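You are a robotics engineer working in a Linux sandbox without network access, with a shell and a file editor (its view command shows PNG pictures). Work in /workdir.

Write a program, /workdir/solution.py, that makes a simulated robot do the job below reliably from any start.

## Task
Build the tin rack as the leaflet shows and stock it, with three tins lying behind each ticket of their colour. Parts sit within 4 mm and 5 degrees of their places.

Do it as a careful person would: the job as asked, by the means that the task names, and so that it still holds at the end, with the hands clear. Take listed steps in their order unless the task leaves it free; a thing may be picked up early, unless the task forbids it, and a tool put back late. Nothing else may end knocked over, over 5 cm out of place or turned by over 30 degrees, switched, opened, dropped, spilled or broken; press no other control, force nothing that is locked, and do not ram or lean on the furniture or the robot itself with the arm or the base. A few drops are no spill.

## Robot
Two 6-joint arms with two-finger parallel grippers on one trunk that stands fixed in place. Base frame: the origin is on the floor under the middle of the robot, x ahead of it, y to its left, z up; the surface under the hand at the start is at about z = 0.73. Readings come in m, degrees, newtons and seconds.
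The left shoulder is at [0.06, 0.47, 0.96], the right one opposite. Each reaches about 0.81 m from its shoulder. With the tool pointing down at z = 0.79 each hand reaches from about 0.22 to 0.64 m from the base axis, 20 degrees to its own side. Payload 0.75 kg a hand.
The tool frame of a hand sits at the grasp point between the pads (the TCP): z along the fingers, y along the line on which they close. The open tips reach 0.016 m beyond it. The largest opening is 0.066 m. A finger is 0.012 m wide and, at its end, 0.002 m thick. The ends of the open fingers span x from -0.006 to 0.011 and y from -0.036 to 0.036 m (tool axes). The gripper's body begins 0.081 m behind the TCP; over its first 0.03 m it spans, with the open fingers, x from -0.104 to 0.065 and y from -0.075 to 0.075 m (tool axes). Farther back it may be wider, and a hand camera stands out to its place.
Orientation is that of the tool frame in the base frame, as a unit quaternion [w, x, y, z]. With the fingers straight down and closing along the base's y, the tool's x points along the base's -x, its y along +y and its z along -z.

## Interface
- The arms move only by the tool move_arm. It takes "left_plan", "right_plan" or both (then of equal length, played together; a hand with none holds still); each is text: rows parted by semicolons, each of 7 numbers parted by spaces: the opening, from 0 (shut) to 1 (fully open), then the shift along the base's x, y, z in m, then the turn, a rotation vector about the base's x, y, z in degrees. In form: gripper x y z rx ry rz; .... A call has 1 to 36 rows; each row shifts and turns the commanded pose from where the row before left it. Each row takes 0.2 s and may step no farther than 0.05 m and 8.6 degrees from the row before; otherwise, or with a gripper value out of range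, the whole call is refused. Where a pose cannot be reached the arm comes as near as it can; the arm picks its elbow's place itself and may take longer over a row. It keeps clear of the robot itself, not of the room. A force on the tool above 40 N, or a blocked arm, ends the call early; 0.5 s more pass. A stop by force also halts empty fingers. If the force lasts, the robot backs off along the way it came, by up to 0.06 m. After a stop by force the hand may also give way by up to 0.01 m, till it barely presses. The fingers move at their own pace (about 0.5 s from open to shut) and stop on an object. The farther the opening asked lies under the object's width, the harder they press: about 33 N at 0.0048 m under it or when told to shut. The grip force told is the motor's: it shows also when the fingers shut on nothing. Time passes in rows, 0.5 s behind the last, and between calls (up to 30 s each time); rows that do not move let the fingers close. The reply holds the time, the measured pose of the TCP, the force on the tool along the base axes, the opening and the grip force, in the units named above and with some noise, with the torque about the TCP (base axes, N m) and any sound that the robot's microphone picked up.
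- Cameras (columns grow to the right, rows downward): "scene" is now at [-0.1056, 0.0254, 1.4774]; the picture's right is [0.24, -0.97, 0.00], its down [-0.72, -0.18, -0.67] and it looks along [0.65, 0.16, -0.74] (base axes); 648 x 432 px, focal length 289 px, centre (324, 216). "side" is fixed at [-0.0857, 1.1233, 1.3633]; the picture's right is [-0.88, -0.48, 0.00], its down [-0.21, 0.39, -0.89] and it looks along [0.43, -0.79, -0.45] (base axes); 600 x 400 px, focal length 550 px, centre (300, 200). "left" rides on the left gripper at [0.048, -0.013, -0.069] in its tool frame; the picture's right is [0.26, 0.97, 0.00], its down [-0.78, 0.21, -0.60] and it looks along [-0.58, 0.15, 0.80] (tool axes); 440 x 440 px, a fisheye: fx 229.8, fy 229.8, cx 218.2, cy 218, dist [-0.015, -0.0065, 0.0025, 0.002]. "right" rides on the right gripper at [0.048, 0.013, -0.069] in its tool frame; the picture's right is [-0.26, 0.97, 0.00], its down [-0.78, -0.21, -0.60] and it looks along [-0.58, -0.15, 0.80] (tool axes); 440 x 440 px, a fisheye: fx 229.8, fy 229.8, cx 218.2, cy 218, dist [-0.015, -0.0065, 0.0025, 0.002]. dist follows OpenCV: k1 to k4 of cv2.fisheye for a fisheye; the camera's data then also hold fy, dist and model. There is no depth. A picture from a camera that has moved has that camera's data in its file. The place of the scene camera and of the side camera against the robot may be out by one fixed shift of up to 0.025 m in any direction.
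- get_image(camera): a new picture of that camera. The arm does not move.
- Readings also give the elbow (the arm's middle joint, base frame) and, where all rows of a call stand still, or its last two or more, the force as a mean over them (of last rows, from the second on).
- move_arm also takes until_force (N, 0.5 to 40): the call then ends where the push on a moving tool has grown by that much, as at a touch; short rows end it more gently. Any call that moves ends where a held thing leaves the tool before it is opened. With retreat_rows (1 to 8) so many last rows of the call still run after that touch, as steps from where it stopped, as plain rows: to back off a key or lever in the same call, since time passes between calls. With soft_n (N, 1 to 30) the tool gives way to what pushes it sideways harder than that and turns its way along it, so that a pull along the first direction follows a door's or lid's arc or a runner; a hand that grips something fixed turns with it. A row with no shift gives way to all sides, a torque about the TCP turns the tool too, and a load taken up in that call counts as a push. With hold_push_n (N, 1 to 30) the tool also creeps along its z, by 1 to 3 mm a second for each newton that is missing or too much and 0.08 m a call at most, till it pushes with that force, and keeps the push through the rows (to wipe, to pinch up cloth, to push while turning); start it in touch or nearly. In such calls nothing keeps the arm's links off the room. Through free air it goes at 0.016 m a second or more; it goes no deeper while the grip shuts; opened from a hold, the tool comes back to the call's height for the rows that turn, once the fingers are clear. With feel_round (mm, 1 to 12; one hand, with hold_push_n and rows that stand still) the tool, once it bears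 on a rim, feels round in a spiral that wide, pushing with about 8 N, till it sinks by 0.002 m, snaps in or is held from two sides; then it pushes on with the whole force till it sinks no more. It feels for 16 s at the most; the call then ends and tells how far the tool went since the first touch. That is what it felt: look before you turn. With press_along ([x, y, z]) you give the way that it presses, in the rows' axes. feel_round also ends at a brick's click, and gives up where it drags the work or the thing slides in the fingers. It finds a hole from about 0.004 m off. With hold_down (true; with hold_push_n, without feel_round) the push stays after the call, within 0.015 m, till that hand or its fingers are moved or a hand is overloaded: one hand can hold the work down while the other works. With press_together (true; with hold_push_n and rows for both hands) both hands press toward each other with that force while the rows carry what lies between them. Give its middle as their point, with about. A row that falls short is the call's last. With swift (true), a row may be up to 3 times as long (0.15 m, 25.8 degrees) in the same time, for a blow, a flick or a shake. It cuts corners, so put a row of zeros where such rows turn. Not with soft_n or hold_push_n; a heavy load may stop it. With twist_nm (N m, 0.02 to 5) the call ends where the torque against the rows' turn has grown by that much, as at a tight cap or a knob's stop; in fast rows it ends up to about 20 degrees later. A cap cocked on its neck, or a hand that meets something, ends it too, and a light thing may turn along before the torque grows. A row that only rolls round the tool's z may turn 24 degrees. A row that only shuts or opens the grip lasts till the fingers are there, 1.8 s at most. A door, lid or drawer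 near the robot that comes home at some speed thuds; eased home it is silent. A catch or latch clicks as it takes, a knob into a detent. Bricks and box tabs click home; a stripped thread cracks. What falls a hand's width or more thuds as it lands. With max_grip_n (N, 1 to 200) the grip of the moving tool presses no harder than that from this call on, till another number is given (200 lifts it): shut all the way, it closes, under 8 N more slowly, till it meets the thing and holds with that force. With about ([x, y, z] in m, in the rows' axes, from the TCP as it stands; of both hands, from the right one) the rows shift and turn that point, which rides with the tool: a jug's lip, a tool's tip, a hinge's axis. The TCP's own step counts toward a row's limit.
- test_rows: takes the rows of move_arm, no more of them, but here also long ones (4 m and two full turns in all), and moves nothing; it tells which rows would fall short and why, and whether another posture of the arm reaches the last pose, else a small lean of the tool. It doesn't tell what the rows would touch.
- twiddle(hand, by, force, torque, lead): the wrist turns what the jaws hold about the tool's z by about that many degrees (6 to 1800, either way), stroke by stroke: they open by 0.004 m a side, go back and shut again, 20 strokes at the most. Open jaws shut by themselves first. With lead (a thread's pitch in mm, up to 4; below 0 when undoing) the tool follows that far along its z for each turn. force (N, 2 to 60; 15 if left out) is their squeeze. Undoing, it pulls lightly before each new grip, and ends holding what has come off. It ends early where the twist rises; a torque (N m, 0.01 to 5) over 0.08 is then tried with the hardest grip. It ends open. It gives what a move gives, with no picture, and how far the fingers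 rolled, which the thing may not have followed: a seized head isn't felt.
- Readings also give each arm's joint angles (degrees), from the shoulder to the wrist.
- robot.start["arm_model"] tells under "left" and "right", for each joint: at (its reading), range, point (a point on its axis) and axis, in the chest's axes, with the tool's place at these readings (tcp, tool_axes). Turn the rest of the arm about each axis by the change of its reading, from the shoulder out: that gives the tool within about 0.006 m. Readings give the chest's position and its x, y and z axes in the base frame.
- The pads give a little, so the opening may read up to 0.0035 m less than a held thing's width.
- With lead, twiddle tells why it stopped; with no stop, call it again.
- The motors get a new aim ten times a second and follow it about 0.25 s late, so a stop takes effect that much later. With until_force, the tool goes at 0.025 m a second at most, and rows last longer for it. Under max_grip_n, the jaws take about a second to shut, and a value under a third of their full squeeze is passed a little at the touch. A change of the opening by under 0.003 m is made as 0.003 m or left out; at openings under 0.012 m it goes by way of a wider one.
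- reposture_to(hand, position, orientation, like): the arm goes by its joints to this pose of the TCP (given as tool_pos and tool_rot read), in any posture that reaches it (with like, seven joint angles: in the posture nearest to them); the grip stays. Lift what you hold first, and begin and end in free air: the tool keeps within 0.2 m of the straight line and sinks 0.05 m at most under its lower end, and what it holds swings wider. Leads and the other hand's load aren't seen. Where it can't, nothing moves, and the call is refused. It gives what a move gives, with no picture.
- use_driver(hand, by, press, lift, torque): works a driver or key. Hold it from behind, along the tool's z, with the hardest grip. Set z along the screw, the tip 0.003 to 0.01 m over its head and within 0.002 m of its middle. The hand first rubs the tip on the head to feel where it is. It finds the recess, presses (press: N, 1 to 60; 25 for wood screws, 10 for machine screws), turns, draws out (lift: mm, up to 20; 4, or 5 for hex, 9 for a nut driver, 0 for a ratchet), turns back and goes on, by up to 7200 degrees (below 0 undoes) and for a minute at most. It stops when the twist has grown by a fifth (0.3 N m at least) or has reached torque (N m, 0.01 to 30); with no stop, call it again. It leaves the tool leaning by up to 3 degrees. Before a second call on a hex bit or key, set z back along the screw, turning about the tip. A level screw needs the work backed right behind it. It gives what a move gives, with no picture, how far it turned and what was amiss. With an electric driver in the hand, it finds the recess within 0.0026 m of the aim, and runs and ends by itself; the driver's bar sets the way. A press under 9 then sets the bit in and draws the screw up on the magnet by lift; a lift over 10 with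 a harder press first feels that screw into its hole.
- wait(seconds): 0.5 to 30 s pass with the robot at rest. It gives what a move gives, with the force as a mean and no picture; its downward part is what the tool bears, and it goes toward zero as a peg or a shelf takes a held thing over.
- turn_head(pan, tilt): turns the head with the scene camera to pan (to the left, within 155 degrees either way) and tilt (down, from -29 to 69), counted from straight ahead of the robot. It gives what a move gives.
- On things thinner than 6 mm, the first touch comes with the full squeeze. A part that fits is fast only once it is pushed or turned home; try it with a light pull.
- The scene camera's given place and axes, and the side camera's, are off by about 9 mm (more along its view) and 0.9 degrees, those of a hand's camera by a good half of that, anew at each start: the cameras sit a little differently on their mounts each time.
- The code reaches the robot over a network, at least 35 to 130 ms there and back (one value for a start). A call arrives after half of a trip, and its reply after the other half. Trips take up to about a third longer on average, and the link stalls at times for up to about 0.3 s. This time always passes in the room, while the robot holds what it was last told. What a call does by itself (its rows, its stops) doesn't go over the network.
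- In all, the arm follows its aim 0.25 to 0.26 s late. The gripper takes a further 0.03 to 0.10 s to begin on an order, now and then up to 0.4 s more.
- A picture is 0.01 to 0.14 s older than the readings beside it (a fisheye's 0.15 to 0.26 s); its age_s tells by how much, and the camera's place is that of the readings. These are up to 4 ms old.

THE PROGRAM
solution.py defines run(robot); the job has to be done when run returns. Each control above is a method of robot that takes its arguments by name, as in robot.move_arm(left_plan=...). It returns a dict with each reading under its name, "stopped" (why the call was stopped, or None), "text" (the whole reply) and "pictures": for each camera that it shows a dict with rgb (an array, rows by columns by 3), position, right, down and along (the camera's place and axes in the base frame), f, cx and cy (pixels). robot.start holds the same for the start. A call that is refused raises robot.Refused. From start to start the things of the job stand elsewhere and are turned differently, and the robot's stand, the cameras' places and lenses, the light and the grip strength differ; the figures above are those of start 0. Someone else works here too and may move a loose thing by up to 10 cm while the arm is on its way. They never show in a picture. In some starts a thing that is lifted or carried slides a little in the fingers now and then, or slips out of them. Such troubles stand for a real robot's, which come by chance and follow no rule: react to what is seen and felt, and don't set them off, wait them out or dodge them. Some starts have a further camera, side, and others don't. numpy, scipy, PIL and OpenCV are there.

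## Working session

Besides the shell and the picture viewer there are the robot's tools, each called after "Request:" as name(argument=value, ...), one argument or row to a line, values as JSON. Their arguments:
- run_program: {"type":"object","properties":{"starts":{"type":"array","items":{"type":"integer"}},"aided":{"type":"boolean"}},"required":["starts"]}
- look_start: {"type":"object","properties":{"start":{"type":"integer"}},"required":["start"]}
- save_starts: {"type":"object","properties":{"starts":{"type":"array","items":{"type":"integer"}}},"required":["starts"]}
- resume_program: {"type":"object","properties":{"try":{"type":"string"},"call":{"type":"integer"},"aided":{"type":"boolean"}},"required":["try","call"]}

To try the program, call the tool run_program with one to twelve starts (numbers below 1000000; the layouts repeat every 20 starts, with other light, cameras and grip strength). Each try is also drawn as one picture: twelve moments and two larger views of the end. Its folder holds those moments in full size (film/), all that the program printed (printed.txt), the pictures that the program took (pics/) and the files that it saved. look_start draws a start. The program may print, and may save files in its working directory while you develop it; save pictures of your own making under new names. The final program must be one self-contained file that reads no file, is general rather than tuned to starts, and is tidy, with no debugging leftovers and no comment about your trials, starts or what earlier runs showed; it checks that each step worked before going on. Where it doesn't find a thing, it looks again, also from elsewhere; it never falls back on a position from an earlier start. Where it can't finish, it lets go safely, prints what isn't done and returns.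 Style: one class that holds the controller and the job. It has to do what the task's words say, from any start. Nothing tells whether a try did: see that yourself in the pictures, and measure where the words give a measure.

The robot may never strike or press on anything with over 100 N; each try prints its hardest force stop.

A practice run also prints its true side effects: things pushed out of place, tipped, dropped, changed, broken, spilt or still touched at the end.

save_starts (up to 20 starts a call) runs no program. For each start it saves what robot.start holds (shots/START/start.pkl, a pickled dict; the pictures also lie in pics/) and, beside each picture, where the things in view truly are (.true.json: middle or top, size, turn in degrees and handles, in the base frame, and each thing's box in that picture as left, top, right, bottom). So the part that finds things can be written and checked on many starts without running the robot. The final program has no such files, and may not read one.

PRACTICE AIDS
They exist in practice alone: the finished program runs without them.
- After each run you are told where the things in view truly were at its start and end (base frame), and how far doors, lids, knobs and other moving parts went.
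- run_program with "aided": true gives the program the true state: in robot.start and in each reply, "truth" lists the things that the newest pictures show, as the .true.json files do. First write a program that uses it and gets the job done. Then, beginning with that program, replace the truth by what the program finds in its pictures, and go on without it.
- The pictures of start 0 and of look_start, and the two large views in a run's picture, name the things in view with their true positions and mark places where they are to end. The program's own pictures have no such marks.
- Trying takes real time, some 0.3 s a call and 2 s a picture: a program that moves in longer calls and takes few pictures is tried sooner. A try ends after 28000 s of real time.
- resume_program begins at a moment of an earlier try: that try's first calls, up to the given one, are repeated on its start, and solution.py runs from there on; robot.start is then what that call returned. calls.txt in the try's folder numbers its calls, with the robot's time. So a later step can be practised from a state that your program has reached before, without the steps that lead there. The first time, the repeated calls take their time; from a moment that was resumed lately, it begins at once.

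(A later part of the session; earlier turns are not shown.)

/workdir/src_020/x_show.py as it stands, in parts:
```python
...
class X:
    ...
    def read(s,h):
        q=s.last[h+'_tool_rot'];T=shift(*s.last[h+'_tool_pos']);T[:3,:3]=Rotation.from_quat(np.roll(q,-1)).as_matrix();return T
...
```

View /workdir/v/s.png

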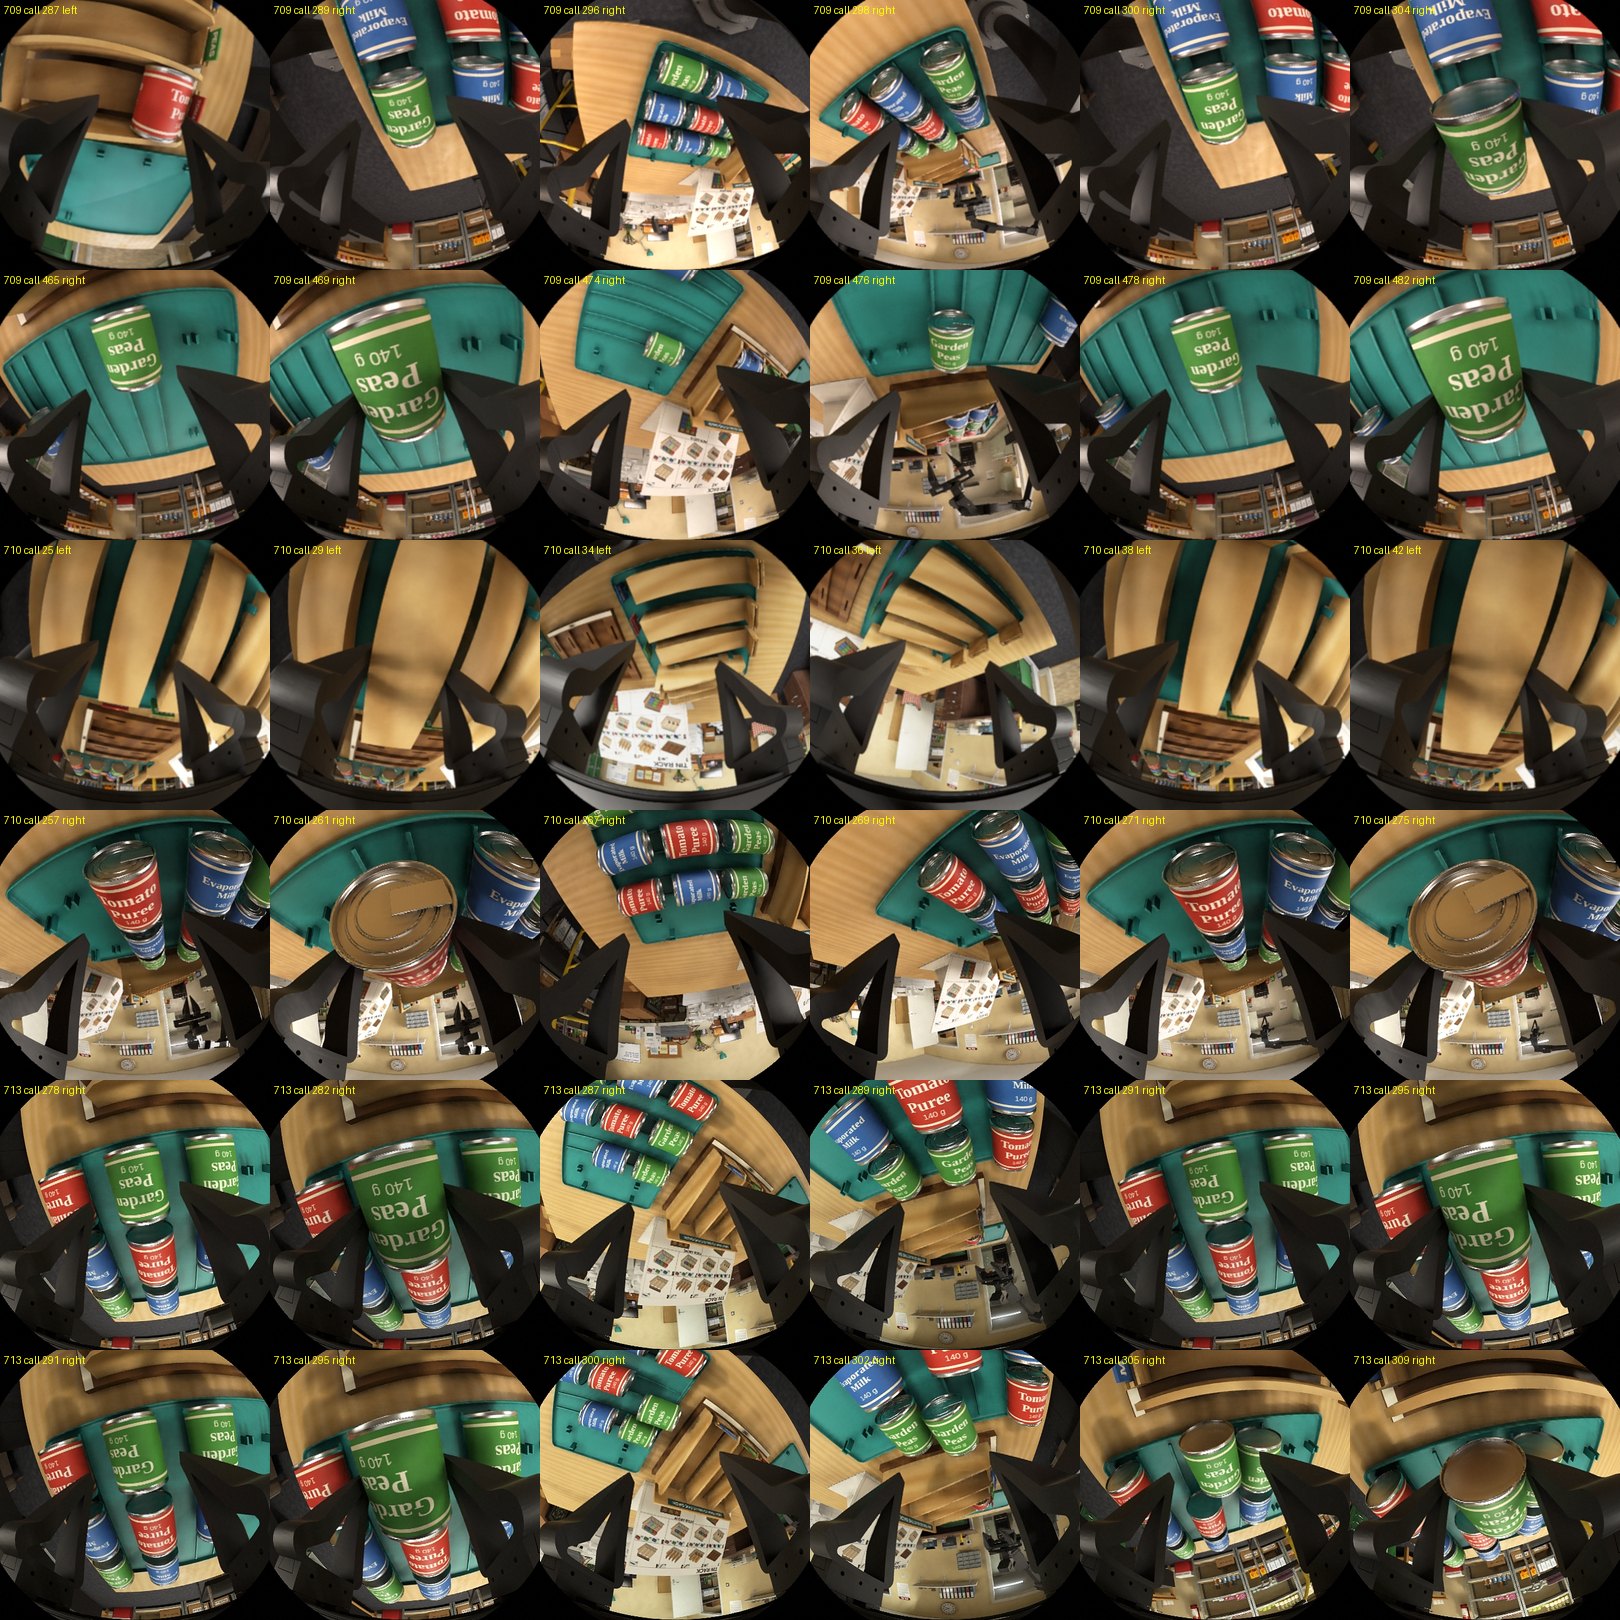

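```bash
cd /workdir && cat src/10_geometry.py src/70_plan.py; grep -n "#" src/20_shapes.py src/30_vision.py src/40_estimate.py src/60_motion.py; python -m pyflakes solution.py 2>&1 | head
```

```text
"""Builds the tin rack and stocks it, with two arms and their cameras."""
from contextlib import contextmanager
from itertools import product
from types import SimpleNamespace

import cv2
import numpy as np
from numpy.lib.stride_tricks import sliding_window_view
from scipy.ndimage import minimum_filter
from scipy.optimize import linear_sum_assignment
from scipy.spatial import ConvexHull
from scipy.spatial.distance import cdist
from scipy.spatial.transform import Rotation

MM = 1e-3
DEG = np.pi / 180
HANDS = ("left", "right")
OTHER = {"left": "right", "right": "left"}


# ---------------------------------------------------------------- rigid motions

def shift(x=0.0, y=0.0, z=0.0):
    """A translation; the arguments may be arrays."""
    x, y, z = np.broadcast_arrays(x, y, z)
    T = np.broadcast_to(np.eye(4), x.shape + (4, 4)).copy()
    T[..., 0, 3], T[..., 1, 3], T[..., 2, 3] = x, y, z
    return T


def turn(axis, angle):
    """A rotation about the axis 0, 1 or 2; the angle may be an array."""
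    angle = np.asarray(angle, float)
    i, j = (axis + 1) % 3, (axis + 2) % 3
    T = np.broadcast_to(np.eye(4), angle.shape + (4, 4)).copy()
    T[..., i, i] = T[..., j, j] = np.cos(angle)
    T[..., j, i] = np.sin(angle)
    T[..., i, j] = -np.sin(angle)
    return T


def at(x, y, z, yaw=0):
    """A level pose, from mm and degrees."""
    return shift(x * MM, y * MM, z * MM) @ turn(2, yaw * DEG)


def inv(T):
    out = T.copy()
    out[..., :3, :3] = np.swapaxes(T[..., :3, :3], -1, -2)
    out[..., :3, 3] = -(out[..., :3, :3] @ T[..., :3, 3:])[..., 0]
    return out


def apply(T, points):
    return np.asarray(points) @ np.swapaxes(T[..., :3, :3], -1, -2) + (
        T[:3, 3] if T.ndim == 2 else T[..., None, :3, 3])


def to_pose(step):
    """The pose made of a shift and a rotation vector."""
    T = shift(*step[:3])
    T[:3, :3] = Rotation.from_rotvec(step[3:]).as_matrix()
    return T


def to_step(T):
    return np.r_[T[:3, 3], Rotation.from_matrix(T[:3, :3]).as_rotvec()]


def difference(A, B):
    """Shift and rotation vector, in the outer axes, that take pose A to pose B."""
    return np.r_[B[:3, 3] - A[:3, 3], Rotation.from_matrix(B[:3, :3] @ A[:3, :3].T).as_rotvec()]


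def moved(A, step):
    """The pose A after a shift and a turn about its own origin, both in the outer axes."""
    T = to_pose(step) @ A
    T[:3, 3] = A[:3, 3] + step[:3]
    return T


def blend(A, B, share):
    return moved(A, difference(A, B) * share)


def adjoint(T):
    """Takes a small shift and turn from the frame T to the outer frame."""
    A = np.kron(np.eye(2), T[:3, :3])
    A[:3, 3:] = np.cross(T[:3, 3], T[:3, :3].T).T
    return A


def unit(v):
    v = np.asarray(v, float)
    return v / (np.linalg.norm(v, axis=-1, keepdims=True) + 1e-12)


# ---------------------------------------------------------------- the arms

UPPER_ARM = (0.06, 0.3)
FOREARM = 0.3
WRIST_TO_TCP = 0.1997
JOINT_AXES = (2, 1, 1, 2, 1, 2)
JOINT_LOW = np.array([-170, -100, 24, -165, 10, -170]) * DEG
JOINT_HIGH = np.array([170, 69, 172, 165, 122, 170]) * DEG
REAL_JOINTS = [0, 1, 3, 4, 5, 6]
FULL_GAP = 0.066
PAD = np.array([3, 0, 10]) * MM

# How far each joint trails its command, as a first guess and how sure that is: by an offset,
# by the lever of the hand's weight, by a load's torque, by friction, and by friction under weight.
LAG = np.array([[0, 0, 0.3, 0.30, 0], [0, 2.5, 0.32, 0.12, 1.38], [0, 2.0, 0.25, 0.14, 0.8],
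                [0, 5.2, 0.6, 0.16, 0], [0, 2.0, 0.6, 0.12, 0], [0, 0, 0.6, 0.30, 0]]) * DEG
LAG_DOUBT = np.array([0.12, 0.4, 0.1, 0.08, 0.2]) * DEG
STICK_SLIP = 0.25 * DEG


def links(shoulder, q):
    """The frames after each of the six joints; the last one is the tool's."""
    q = np.asarray(q)
    steps = (shift(*shoulder), np.eye(4), shift(UPPER_ARM[0], 0, UPPER_ARM[1]),
             shift(z=FOREARM), np.eye(4), shift(z=WRIST_TO_TCP))
    frames, T = [], np.eye(4)
    for j, axis in enumerate(JOINT_AXES):
        T = T @ steps[j] @ turn(axis, q[..., j])
        frames.append(T)
    return frames


def forward(shoulder, q):
    return links(shoulder, q)[-1]


def jacobian(shoulder, q):
    """Shift and turn of the tool, in the base axes, for a turn of each joint."""
    frames = links(shoulder, q)
    axes = np.array([T[:3, axis] for T, axis in zip(frames, JOINT_AXES)])
    levers = frames[-1][:3, 3] - np.array([T[:3, 3] for T in frames])
    return np.vstack([np.cross(axes, levers).T, axes.T])


def inverse(shoulder, T):
    """Joint angles with the elbow up and the wrist bent down, and the wrist's distance."""
    d = T[..., :3, 3] - WRIST_TO_TCP * T[..., :3, 2] - shoulder
    reach = np.linalg.norm(d, axis=-1)
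    a, b, offset = np.hypot(*UPPER_ARM), FOREARM, np.arctan2(*UPPER_ARM)
    bend = np.arccos(np.clip((reach ** 2 - a * a - b * b) / (2 * a * b), -1, 1))
    q1 = np.arctan2(d[..., 1], d[..., 0])
    q2 = (np.arctan2(np.hypot(d[..., 0], d[..., 1]), d[..., 2]) - offset
          - np.arctan2(b * np.sin(bend), a + b * np.cos(bend)))
    q3 = offset + bend
    W = inv(turn(2, q1) @ turn(1, q2 + q3)) @ T
    q4 = np.arctan2(W[..., 1, 2], W[..., 0, 2])
    q5 = np.arccos(np.clip(W[..., 2, 2], -1, 1))
    q6 = np.arctan2(W[..., 2, 1], -W[..., 2, 0])
    return np.stack([q1, q2, q3, q4, q5, q6], -1), reach


def rise(shoulder, q, point):
    """How far a point of the tool's frame rises with a turn of each joint."""
    J = jacobian(shoulder, q)
    return J[2] + np.cross(J[3:].T, forward(shoulder, q)[:3, :3] @ point)[:, 2]


def hand_pose(position, yaw=0.0, pitch=0.0, roll=0.0):
    """A tool pose with the fingers down, then leant back, leant sideways and turned (degrees)."""
    return (shift(*position) @ turn(2, yaw * DEG) @ turn(0, roll * DEG)
            @ turn(1, (180 - pitch) * DEG))

    # ------------------------------------------------------------ planning

    def rate(self, hand, name, ways, grasps, height, opening):
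        """The cost of each grasp of a thing, by the best of the (pose, roll, cost) ways; and that way's number."""
        poses, rolls, costs = map(np.array, zip(*ways))
        tools = poses[:, None] @ rolled(grasps[None], rolls[:, None])
        stations = (tools, approach(tools), raised(tools, height))
        costs = costs[:, None] + np.max([self.strain(hand, self.solve(hand, T)) for T in stations], 0)
        obstacles = self.obstacles(hand, (name,), other_arm=False)
        halves, slack = np.broadcast_to(opening / 2, len(grasps)), 2.5 * MM * (len(grasps) == 1)
        fingers = np.hstack([apply(shift(y=side * halves), finger.skin) for side, finger in FINGERS.items()])
        body = np.tile(skin(self.hand_pieces(hand, np.eye(4), 0)[2:]), (len(grasps), 1, 1))
        parts = ((fingers, 1.5 * MM - slack, 5 * MM), (body, 6 * MM - slack, 18 * MM))
        best, choice = np.full(len(grasps), np.inf), np.zeros(len(grasps), int)
        columns = np.arange(len(grasps))
        for rows in np.argsort(costs, 0):
            total = costs[rows, columns]
            for points, least, ample in parts:
                tried = total < best
                if tried.any():
                    room = clearance(apply(tools[rows, columns][tried], points[tried]), obstacles)
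                    total[tried] += np.where(room > least, np.maximum((ample - room) / (ample - least), 0) ** 2, np.inf)
            choice, best = np.where(total < best, rows, choice), np.minimum(total, best)
        return best, choice

    def upright(self, name):
        """A tin's pose, turned about its axis so that its y is level and its z points up."""
        T = self.pose(name)
        return T @ turn(0, np.arctan2(-T[2, 1], T[2, 2]))

    def pick_ways(self, name):
        """The hand may lean sideways a little on a part; a tin counts as turned any way about its axis."""
        if self.things[name].kind != "tin":
            return [(self.pose(name), roll, cost) for roll, cost in self.things[name].shape.rolls.items()]
        poses = self.upright(name) @ turn(0, np.arange(36) * 10 * DEG)
        return [(P, 0, 2.7 * (poses[0, 2, 2] - P[2, 2])) for P in poses if P[2, 2] > poses[0, 2, 2] - 0.4]

    def pick_costs(self, hand, name):
        shape, grasps = self.things[name].shape, self.grasps[self.things[name].kind]
        costs, choice = self.rate(hand, name, self.pick_ways(name), grasps.poses, shape.lift * MM,
                                  opened(grasps.widths))
        return costs + grasps.costs, choice

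    def pick_cost(self, name):
        return min(self.pick_costs(hand, name)[0].min() for hand in HANDS)

    def place_ways(self, name, seat):
        """A part has one pose in the rack; a tin is let go a little behind its place, turned any way."""
        T = self.pose("base") @ seat
        if self.things[name].kind != "tin":
            return [(T, 0, 0.0)]
        return [(T @ at(0, back, ramp_top(back) - ramp_top(0) + height) @ turn(0, roll * DEG), 0,
                 (roll / 50) ** 2 + height / 12 + abs(back - 20) / 30)
                for back, height, roll in product((-4, 4, 12, 20, 28), (2, 8, 16, 24), range(-10, 41, 10))]

    def place_costs(self, hand, name, seat, grasps):
        shape = self.things[name].shape
        costs, choice = self.rate(hand, name, self.place_ways(name, seat), grasps, (shape.ledges[0] + 30) * MM,
                                  shape.width * MM + RELEASE)
        return np.where(edgewise(grasps), np.inf, costs), choice

    def costs_to_go(self, name, seat, handovers):
        """For each hand and grasp, the cost of getting the thing into its seat with so many handovers at most."""
        grasps = self.grasps[self.things[name].kind]
        costs = {hand: self.place_costs(hand, name, seat, grasps.poses)[0] + grasps.costs for hand in HANDS}
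        for _ in range(handovers):
            costs = {hand: np.minimum(costs[hand], HANDOVER + np.where(grasps.apart, costs[OTHER[hand]] + grasps.costs,
                                                                       np.inf).min(1)) for hand in HANDS}
        return costs

    def whole_cost(self, name, seat):
        onward = self.costs_to_go(name, seat, 2)
        return min((self.pick_costs(hand, name)[0] + onward[hand]).min() for hand in HANDS)

    def best_move(self, name, moves, cost):
        """The (x, y, yaw) move that keeps a thing clear of the others and, with its effort, makes a cost least."""
        frame, start, shape = self.frames[name], self.frames[name].local, self.things[name].shape
        others = solids(self.thing_pieces(self.family(name)) + [("rim", TRAY_RIM, self.pose(tray)) for tray in KIT])
        rated = [(cost(), None)]
        for x, y, yaw in moves:
            frame.local = start @ at(x, y, 0, yaw)
            if clearance(apply(raised(self.pose(name), 14 * MM), shape.skin), others) > 12 * MM:
                rated.append((cost() + 1 + np.linalg.norm((x / 60, y / 40, yaw / 12)), at(x, y, 0, yaw)))
        frame.local = start
        return min(rated, key=lambda move: move[0])[1]

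    def useful_rolls(self, name):
        """The (tin, mm along its y) rolls after which a tin can be picked; those of stray tins come first."""
        rolls = []
        for tin, way in product(self.things, (-30, 30)):
            thing, frame, goal = self.things[tin], self.frames[tin], self.upright(tin) @ at(0, way, 0)
            beside = np.linalg.norm(self.middle(tin) - self.middle(name)) < 80 * MM
            if thing.kind == "tin" and beside and frame.parent != "base" and goal[2, 2] > 0.95 and goal[0, 3] > 0.285:
                room = clearance(apply(raised(goal, 8 * MM), thing.shape.skin), solids(self.thing_pieces([tin])))
                start, frame.local = frame.local, inv(self.pose(frame.parent)) @ goal
                if room > 3 * MM and np.isfinite(self.pick_cost(name)):
                    rolls.append((tin, way))
                frame.local = start
        return sorted(rolls, key=lambda roll: -self.things[roll[0]].searches)

    def match_up(self, names, seats):
        """Pairs like things with seats most cheaply; tells the easiest one to pick, and its seat's number."""
        picks = [{hand: self.pick_costs(hand, name)[0] for hand in HANDS} for name in names]
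        onward = [self.costs_to_go(names[0], seat, 2) for seat in seats]
        costs = np.array([[min(1e3, *((pick[hand] + rest[hand]).min() for hand in HANDS)) for rest in onward]
                          for pick in picks])
        i, j = min(zip(*linear_sum_assignment(costs)), key=lambda pair: min(map(np.min, picks[pair[0]].values())))
        return names[i], j

    def meetings(self, giver, grasp, width):
        """Poses of the held thing at which the other hand can take it by a grasp, the easiest first."""
        taker, name = OTHER[giver], self.arms[giver].held
        own = inv(self.frames[name].local)
        poses = shift(*self.random.uniform((0.32, -0.12, 0.88), (0.48, 0.12, 1.02), (20000, 3)).T)
        poses[:, :3, :3] = Rotation.from_quat(self.random.standard_normal((len(poses), 4))).as_matrix()
        costs = 3 * poses[:, 2, 3]
        for hand, G in ((giver, own), (taker, grasp)):
            joints = self.solve(hand, poses @ G)
            costs += self.strain(hand, joints) + self.strain(hand, self.solve(hand, poses @ G @ shift(z=-BACK_OFF)))
            costs += 0.4 * (poses @ G)[:, 2, 2] + 0.04 * ((joints - self.joints(hand)) ** 2).sum(1)
        openings = {giver: opened(self.arms[giver].width), taker: opened(width)}
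        room = self.obstacles(giver, other_arm=False)
        for k in np.argsort(costs)[:min(25, np.isfinite(costs).sum())]:
            giving, taking = ([self.arm_pieces(hand, self.solve(hand, poses[k] @ G @ shift(z=-back)), openings[hand])
                               for back in (0, BACK_OFF)] for hand, G in ((giver, own), (taker, grasp)))
            points = skin([piece for pieces in giving + taking for piece in pieces[:5]]
                          + [(name, self.things[name].shape, poses[k])])
            if (clearance(points, room) >= NEAR and clearance(skin(sum(giving, [])), solids(sum(taking, []))) > 3 * MM
                    and clearance(skin(giving[0][4:]), solids(taking[0][4:])) >= NEAR):
                yield poses[k]
src/20_shapes.py:3:# ---------------------------------------------------------------- shapes
src/20_shapes.py:4:# Sizes are in mm. A part's x runs along it, its z up, and the fingers close along its y.
src/20_shapes.py:267:# What each tray holds, and where.
src/30_vision.py:3:# ---------------------------------------------------------------- pictures
src/30_vision.py:155:# ---------------------------------------------------------------- collisions
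src/30_vision.py:186:# ---------------------------------------------------------------- grasps
src/40_estimate.py:3:# ---------------------------------------------------------------- the controller and the job
src/40_estimate.py:58:    # ------------------------------------------------------------ the estimate
src/60_motion.py:2:    # ------------------------------------------------------------ moving
python3.13: No module named pyflakes
```

```bash
cd /workdir && cat src/60_motion.py; sed -n 1,60p src/40_estimate.py; python - <<'E'
import ast,re
s=open('solution.py').read();t=ast.parse(s)
names=[n.name for n in ast.walk(t) if isinstance(n,(ast.FunctionDef,ast.ClassDef))]+[x.id for n in t.body if isinstance(n,ast.Assign) for g in n.targets for x in ast.walk(g) if isinstance(x,ast.Name)]
print('unused',[n for n in names if len(re.findall(r'\b%s\b'%n,s))<2]);print('classes',[n.name for n in t.body if isinstance(n,ast.ClassDef)]);print([l.strip() for l in s.split('\n') if 'print(' in l])
E
```

```text
    # ------------------------------------------------------------ moving

    def solve(self, hand, tool):
        """The true joint angles that put the tool at a pose."""
        return inverse(self.arms[hand].shoulder, tool @ inv(self.frames[hand].local))[0]

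    def strain(self, hand, joints):
        """A cost for coming near the joints' limits; infinite beyond them."""
        angles = joints - self.arms[hand].error
        room = np.minimum(angles - JOINT_LOW, JOINT_HIGH - angles) / DEG
        room[..., 2] = np.minimum(room[..., 2], joints[..., 2] / DEG - 20)
        cost = (np.maximum(1 - room / (10, 5, 20, 30, 20, 25), 0) ** 2).sum(-1)
        cost += 2 * np.maximum(1 - room[..., 2] / 8, 0) ** 2
        return np.where(room.min(-1) > 0, cost, np.inf)

    def lag_causes(self, hand, angles, direction):
        """For each joint, the size of each of the causes that make it trail its command."""
        arm, load = self.arms[hand], np.zeros(6)
        if arm.held:
            shape = self.things[arm.held].shape
            middle = apply(self.frames[arm.held].local, shape.middle)
            load = shape.weight * rise(arm.shoulder, angles, middle)
        lever = rise(arm.shoulder, angles, (0, 0, -0.11))
        return np.c_[np.ones(6), lever, load, direction, direction * abs(lever)]

    def command(self, hand, angles, direction):
        """The pose to ask for so that joints which turn in these directions get to the angles."""
        arm = self.arms[hand]
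        return forward(arm.shoulder, angles + np.sum(arm.lag * self.lag_causes(hand, angles, direction), 1))

    def learn_lag(self, hand, causes, miss, trusted):
        """A step of recursive least squares for the trusted joints."""
        arm = self.arms[hand]
        gain = np.einsum("jab,jb->ja", arm.lag_doubt, causes) * trusted[:, None]
        total = np.sum(gain * causes, 1, keepdims=True) + STICK_SLIP ** 2
        arm.lag = arm.lag + gain / total * np.clip(miss, -DEG, DEG)[:, None]
        arm.lag_doubt = arm.lag_doubt - gain[:, None] * (gain / total)[:, :, None] + np.diag(LAG_DOUBT ** 2) / 300

    def set_aim(self, hand, *tools):
        """Goes by the robot's own means to the first pose that it accepts, so that the commanded pose is known."""
        arm = self.arms[hand]
        for tool in tools:
            quaternion = np.roll(Rotation.from_matrix(tool[:3, :3]).as_quat(), 1)
            posture = np.insert(inverse(arm.shoulder, tool)[0] * arm.signs / DEG, 2, 0)
            try:
                self.take_reply(self.robot.reposture_to(hand=hand, position=tool[:3, 3].tolist(),
                                                        orientation=quaternion.tolist(), like=posture.tolist()))
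            except self.robot.Refused:
                continue
            arm.aim = tool
            return
        arm.aim = self.read_pose(hand)

    def regain_aim(self, hand):
        """After a move that ended early, commands the arm to where it is, or else a little higher."""
        arm = self.arms[hand]
        postures = [arm.angles - (0, up * DEG, 0, 0, 0, 0) for up in (0, 3, 10)]
        self.set_aim(hand, *(self.command(hand, angles, np.zeros(6)) for angles in postures))

    def send(self, hand, aims):
        """Sends commanded poses as rows, rounded as the robot rounds them; tells whether all of them ran."""
        arm, rows, ends, units = self.arms[hand], [], [], spread(1000, 1)
        for aim in aims:
            step = difference(arm.aim, aim) / units
            for left in range(int(max(np.linalg.norm(step[:3]) / 0.049, np.linalg.norm(step[3:]) / 8.5)) + 1, 0, -1):
                step = difference(arm.aim, aim) / units / left
                step = np.r_[step[:3].round(4), step[3:].round(2)]
                rows.append(" ".join(f"{value:.4f}" for value in (arm.opening / FULL_GAP, *step)))
                arm.aim = moved(arm.aim, step * units)
                ends.append(arm.aim)
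        for first in range(0, len(rows), 36):
            self.take_reply(self.robot.move_arm(**{hand + "_plan": ";".join(rows[first:first + 36])}))
            if self.reply["stopped"] or not alike(ends[first:first + 36][-1], self.read_pose(hand), 45, 9):
                self.regain_aim(hand)
                return False
        return True

    def drive(self, hand, path, pace=1.0, touching=False):
        """Follows a path of true joint angles, leading each joint by what it will trail."""
        arm = self.arms[hand]
        path = np.vstack([self.joints(hand), *path]) - arm.error
        tools = forward(arm.shoulder, path)
        steps = np.array([difference(a, b) for a, b in zip(tools, tools[1:])])
        effort = np.max([np.linalg.norm(steps[:, :3], axis=1) / 0.036, np.linalg.norm(steps[:, 3:], axis=1) / (7 * DEG),
                         abs(np.diff(path, axis=0)).max(1) / (7 * DEG)], axis=0) / pace
        effort = np.r_[0, np.cumsum(effort + 1e-6)]
        speeds = np.r_[0.5, np.ones(int(effort[-1])), 0.55, 0.25]
        marks = np.cumsum(speeds) / speeds.sum() * effort[-1]
        goals = np.stack([np.interp(marks, effort, path[:, j]) for j in range(6)], 1)
        aims, reached, run = [], path[0], np.zeros(6)
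        for goal in goals:
            moving = abs(goal - reached) > 0.1 * DEG
            run = np.where(moving, goal - reached + run * (run * (goal - reached) > 0), run)
            reached = np.where(moving, goal, reached)
            aims.append(self.command(hand, goal, np.sign(run)))
        if not self.send(hand, aims + aims[-1:]):
            return False
        miss = goals[-1] - arm.angles
        if abs(miss).max() > 3 * DEG and not alike(tools[-1], forward(arm.shoulder, arm.angles), 6, 2):
            self.regain_aim(hand)
            return False
        if not touching:
            self.learn_lag(hand, self.lag_causes(hand, goals[-1], np.sign(run)), miss, abs(run) > 0.5 * DEG)
        return True

    def line(self, hand, start, *poses):
        """The joint angles along straight lines from a start through the poses."""
        path = []
        for before, after in zip((start, *poses), poses):
            count = int(np.linalg.norm(difference(before, after) / spread(6, 3))) + 1
            path += [self.solve(hand, blend(before, after, k / count)) for k in range(1, count + 1)]
        return path

    def glide(self, hand, *poses, pace=0.6, touching=False):
        return self.drive(hand, self.line(hand, self.pose(hand), *poses), pace, touching)

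    def press(self, hand, tool, *onward):
        """Goes to a pose and on through others, pushing straight down: each joint is asked beyond by what it gives."""
        arm = self.arms[hand]
        path = self.line(hand, self.pose(hand), tool)
        lever = rise(arm.shoulder, path[-1], PAD)
        push = -PUSH * LAG[:, 2] * lever / (LAG[:, 2] @ lever ** 2)
        path += [joints + push for joints in path[-1:] + self.line(hand, tool, *onward)]
        return self.drive(hand, path, 0.06 if onward else 0.2, touching=True)

    def grip(self, hand, gap):
        self.arms[hand].opening = min(gap, FULL_GAP)
        self.send(hand, [self.arms[hand].aim])

    def obstacles(self, hand, without=(), other_arm=True):
        pieces = self.thing_pieces((self.arms[hand].held, *without)) + [("room", ROOM, np.eye(4))]
        return solids(pieces + (self.arm_pieces(OTHER[hand]) if other_arm else []))

    def moving_skin(self, hand, gap):
        """The points of a hand and of what it holds, in the tool's frame."""
        pieces, held = self.hand_pieces(hand, np.eye(4), gap), self.arms[hand].held
        if held:
            pieces.append((held, self.things[held].shape, self.frames[held].local))
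        return skin(pieces)

    def room_at(self, hand, joints, points, obstacles):
        frames = links(self.arms[hand].shoulder, joints)
        return min(clearance(apply(frames[5], points), obstacles),
                   clearance(apply(frames[2], FOREARM_LINK.skin), obstacles))

    def find_path(self, hand, goal):
        """Joint angles from here to the goal that keep clear of everything, or None."""
        arm, start = self.arms[hand], self.joints(hand)
        points, obstacles = self.moving_skin(hand, max(arm.gap, arm.opening)), self.obstacles(hand)
        low, high = (f([start, goal, limit + arm.error], 0) for f, limit in ((np.min, JOINT_LOW), (np.max, JOINT_HIGH)))
        known = {}

        def room(q):
            if q.tobytes() not in known:
                reachable = np.allclose(q, np.clip(q, low, high), atol=0.1 * DEG)
                known[q.tobytes()] = self.room_at(hand, q, points, obstacles) if reachable else -np.inf
            return known[q.tobytes()]

        def between(a, b):
            count = int(abs((b - a) * (2, 2, 1.5, 1, 1, 1)).max() / (5 * DEG)) + 1
            return [a + (b - a) * k / count for k in range(1, count)] + [b]

        def ways_out(end):
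            """Poses above or behind an end, reached without coming nearer to anything."""
            tool = forward(arm.shoulder, end)
            poses = [raised(tool, up) @ shift(z=-back)
                     for up, back in ((0.04, 0), (0.065, 0), (0.09, 0), (0, 0.05), (0.05, 0.08))]
            ways = [inverse(arm.shoulder, T)[0] for T in poses] + [
                end + np.array([0, -a, b, 0, a - b, 0]) * DEG for a, b in ((8, 0), (16, 4), (28, 14), (45, 35))]
            least = min(22 * MM, room(end) - 2.5 * MM)
            return [end] + [q for q in ways if all(room(via) > least for via in between(end, q))]

        def free(route):
            """Between its ways out, a route gains room as it leaves either of them."""
            vias = [q for a, b in zip(route[1:-2], route[2:-1]) for q in between(a, b)]
            return all(room(vias[k]) > min(22 * MM, *(room(end) - 1.5 * MM + 0.06 * np.linalg.norm(vias[k] - end)
                                                      for end in (route[1], route[-2])))
                       for k in self.random.permutation(len(vias)))

        def effort(route):
            """Short routes come first, and low ones for a load."""
            length = np.linalg.norm(np.diff(route, axis=0) * (2, 2, 2, 1, 1, 0.6), axis=1).sum()
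            vias = np.linspace(route[1:-2], route[2:-1], 4)
            return length + 15 * forward(arm.shoulder, vias)[..., 2, 3].max() if arm.held else length

        routes = [(start, a, b, goal) for a, b in product(ways_out(start), ways_out(goal))]
        for k in self.random.integers(len(routes), size=150):
            middle = (start + goal) / 2 + ((0, -15, 5, 0, 0, 0) + self.random.standard_normal(6) * 18) * DEG
            routes.append((start, routes[k][1], middle, routes[k][2], goal))
        route = next(filter(free, sorted(routes, key=effort)), None)
        return route and [q for a, b in zip(route, route[1:]) for q in between(a, b)]

    def travel(self, hand, tool, opening=None, make_way=True):
        """Goes to a pose round all obstacles; the other hand makes way if it is free to."""
        arm, other = self.arms[hand], OTHER[hand]
        if opening is not None:
            arm.opening = opening
        goal = self.solve(hand, tool)
        may_park = make_way and not self.arms[other].held
        if may_park and self.room_at(hand, goal, self.moving_skin(hand, arm.opening),
                                     solids(self.arm_pieces(other))) < NEAR:
            self.park(other)
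        path = self.find_path(hand, goal)
        if path is None and may_park and self.park(other):
            path = self.find_path(hand, goal)
        return path is not None and self.drive(hand, path, 0.85 if arm.held else 1.0)

    def rest_pose(self, hand):
        side = np.sign(self.arms[hand].shoulder[1])
        return hand_pose((0.36, 0.52 * side, 1.02), 10 * side)

    def park(self, hand):
        tool = self.rest_pose(hand)
        return alike(tool, self.pose(hand), 30, 10) or self.travel(hand, tool, make_way=False)

    def viewpoint(self, hand, target, azimuth, elevation, distance, aim):
        """The tool pose whose camera sees a point from that way, `aim` degrees off the fingers' line."""
        R = hand_pose((0, 0, 0), azimuth, 90 - elevation - aim)
        sight = R[:3, :3] @ (-np.sin(aim * DEG), 0, np.cos(aim * DEG))
        return shift(*(target - distance * sight - R[:3, :3] @ self.arms[hand].mount[:3, 3])) @ R

    def visit(self, hand, target, wishes, make_way=True):
        """Takes the camera to the first of the wished (azimuth, elevation, distance, aim) that it can reach."""
        points, obstacles = self.moving_skin(hand, FULL_GAP), self.obstacles(hand, other_arm=not make_way)
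        for wish in wishes:
            tool = self.viewpoint(hand, target, *wish)
            joints = self.solve(hand, tool)
            if (self.strain(hand, joints) < 0.6 and self.room_at(hand, joints, points, obstacles) >= NEAR
                    and self.travel(hand, tool, FULL_GAP, make_way)):
                return True
        return False

    def view_from(self, hand, name, azimuth, elevation, distance):
        """Looks at a thing from about this way, if the hand gets there; the right hand mirrors the azimuth."""
        side = np.sign(self.arms[hand].shoulder[1])
        wishes = [(side * (azimuth + swing), elevation + tilt, distance + back, 22)
                  for back in (0, 0.04, 0.08) for tilt in (0, -10, 10) for swing in (0, -15, 15, -30, 30)]
        return self.visit(hand, self.pose(name)[:3, 3], wishes) and self.look(hand)

    def survey(self):
        """Finds everything, then lets each hand look at the base and its tray from several sides."""
        for hand in HANDS:
            self.set_aim(hand, self.rest_pose(hand))
        self.find_kit()
        for hand in HANDS:
            tray = max(KIT, key=lambda name: self.arms[hand].shoulder[1] * self.pose(name)[1, 3])
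            for wish in (("base", -45, 55, 0.3), ("base", -100, 45, 0.24), ("base", 0, 45, 0.24),
                         (tray, -5, 50, 0.27), (tray, 70, 65, 0.27)):
                self.view_from(hand, *wish)


# ---------------------------------------------------------------- the controller and the job

def spread(shifts, turns):
    """Six standard deviations, from mm and degrees."""
    return np.r_[np.broadcast_to(shifts, 3) * MM, np.broadcast_to(turns, 3) * DEG]


def alike(A, B, shifts, turns):
    """Whether two poses lie within so many mm and degrees of each other."""
    return np.linalg.norm(difference(A, B) / spread(shifts, turns)) < 1


ARM_ERROR = np.array([1.0, 1.5, 1.5, 2.2, 2.2, 2.5]) * DEG
ARM_DRIFT = spread(0.9, 0.25)
SLIDE = spread((1.5, 0, 1.5), (0, 1.5, 0))
WOBBLE = spread(0.1, 0.15)
NUDGE = spread((1.5, 1.5, 0), (0, 0, 0.5))
GOOD_MATCH = 0.35
CELL = 6 * MM
HANDOVER = 1.2
BACK_OFF = 0.05
RELEASE = 9 * MM
PUSH = 7 * MM


def seats(kind):
    """The places of a kind of part on the base, from left to right."""
    floor = BASE_TOP - POCKET_DEPTH
    return {"ramp": [at(0, y, floor) for y in LANES.values()],
            "divider": [at(0, y, BASE_TOP) for y in SLOTS],
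            "header": [at(99.1, 0, BASE_TOP + 50.2, -90)],
            "ticket": [at(-101.5, y, floor + 58 - TICKET_DEPTH, -90) for y in LANES.values()]}[kind]


def tin_seat(colour, row):
    x = -95.5 + TIN_RADIUS * (1 + 1.968 * row)
    return at(x, LANES[colour], BASE_TOP - POCKET_DEPTH + ramp_top(x) + 1.016 * TIN_RADIUS, -90)


class RackBuilder:
    """Keeps one Kalman filter over the arms' errors and all things' poses, and does the job by it."""

    def __init__(self, robot):
        self.robot = robot
        self.reply = robot.start
        self.random = np.random.default_rng(0)
        self.covariance = np.zeros((0, 0))
        self.frames, self.arms, self.things = {}, {}, {}
        self.seated, self.views = {}, {}
        self.grasps = {kind: make_grasps(shape) for kind, shape in SHAPES.items() if hasattr(shape, "pads")}
        self.head = camera_pose(robot.start["pictures"]["scene"])
        self.add_frame("scene camera", "head", np.eye(4), spread(14, 0.7))
        for hand in HANDS:
            self.add_arm(hand)

    # ------------------------------------------------------------ the estimate

    def add_states(self, deviations):
unused ['__init__']
classes ['RackBuilder']
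['print(f"Setback: {trouble}")', 'print(f"Not done: {len(self.empty(places))} x {colour + \' \' if colour else \'\'}{kind}")', 'print(f"Stopped: {trouble}")']
```

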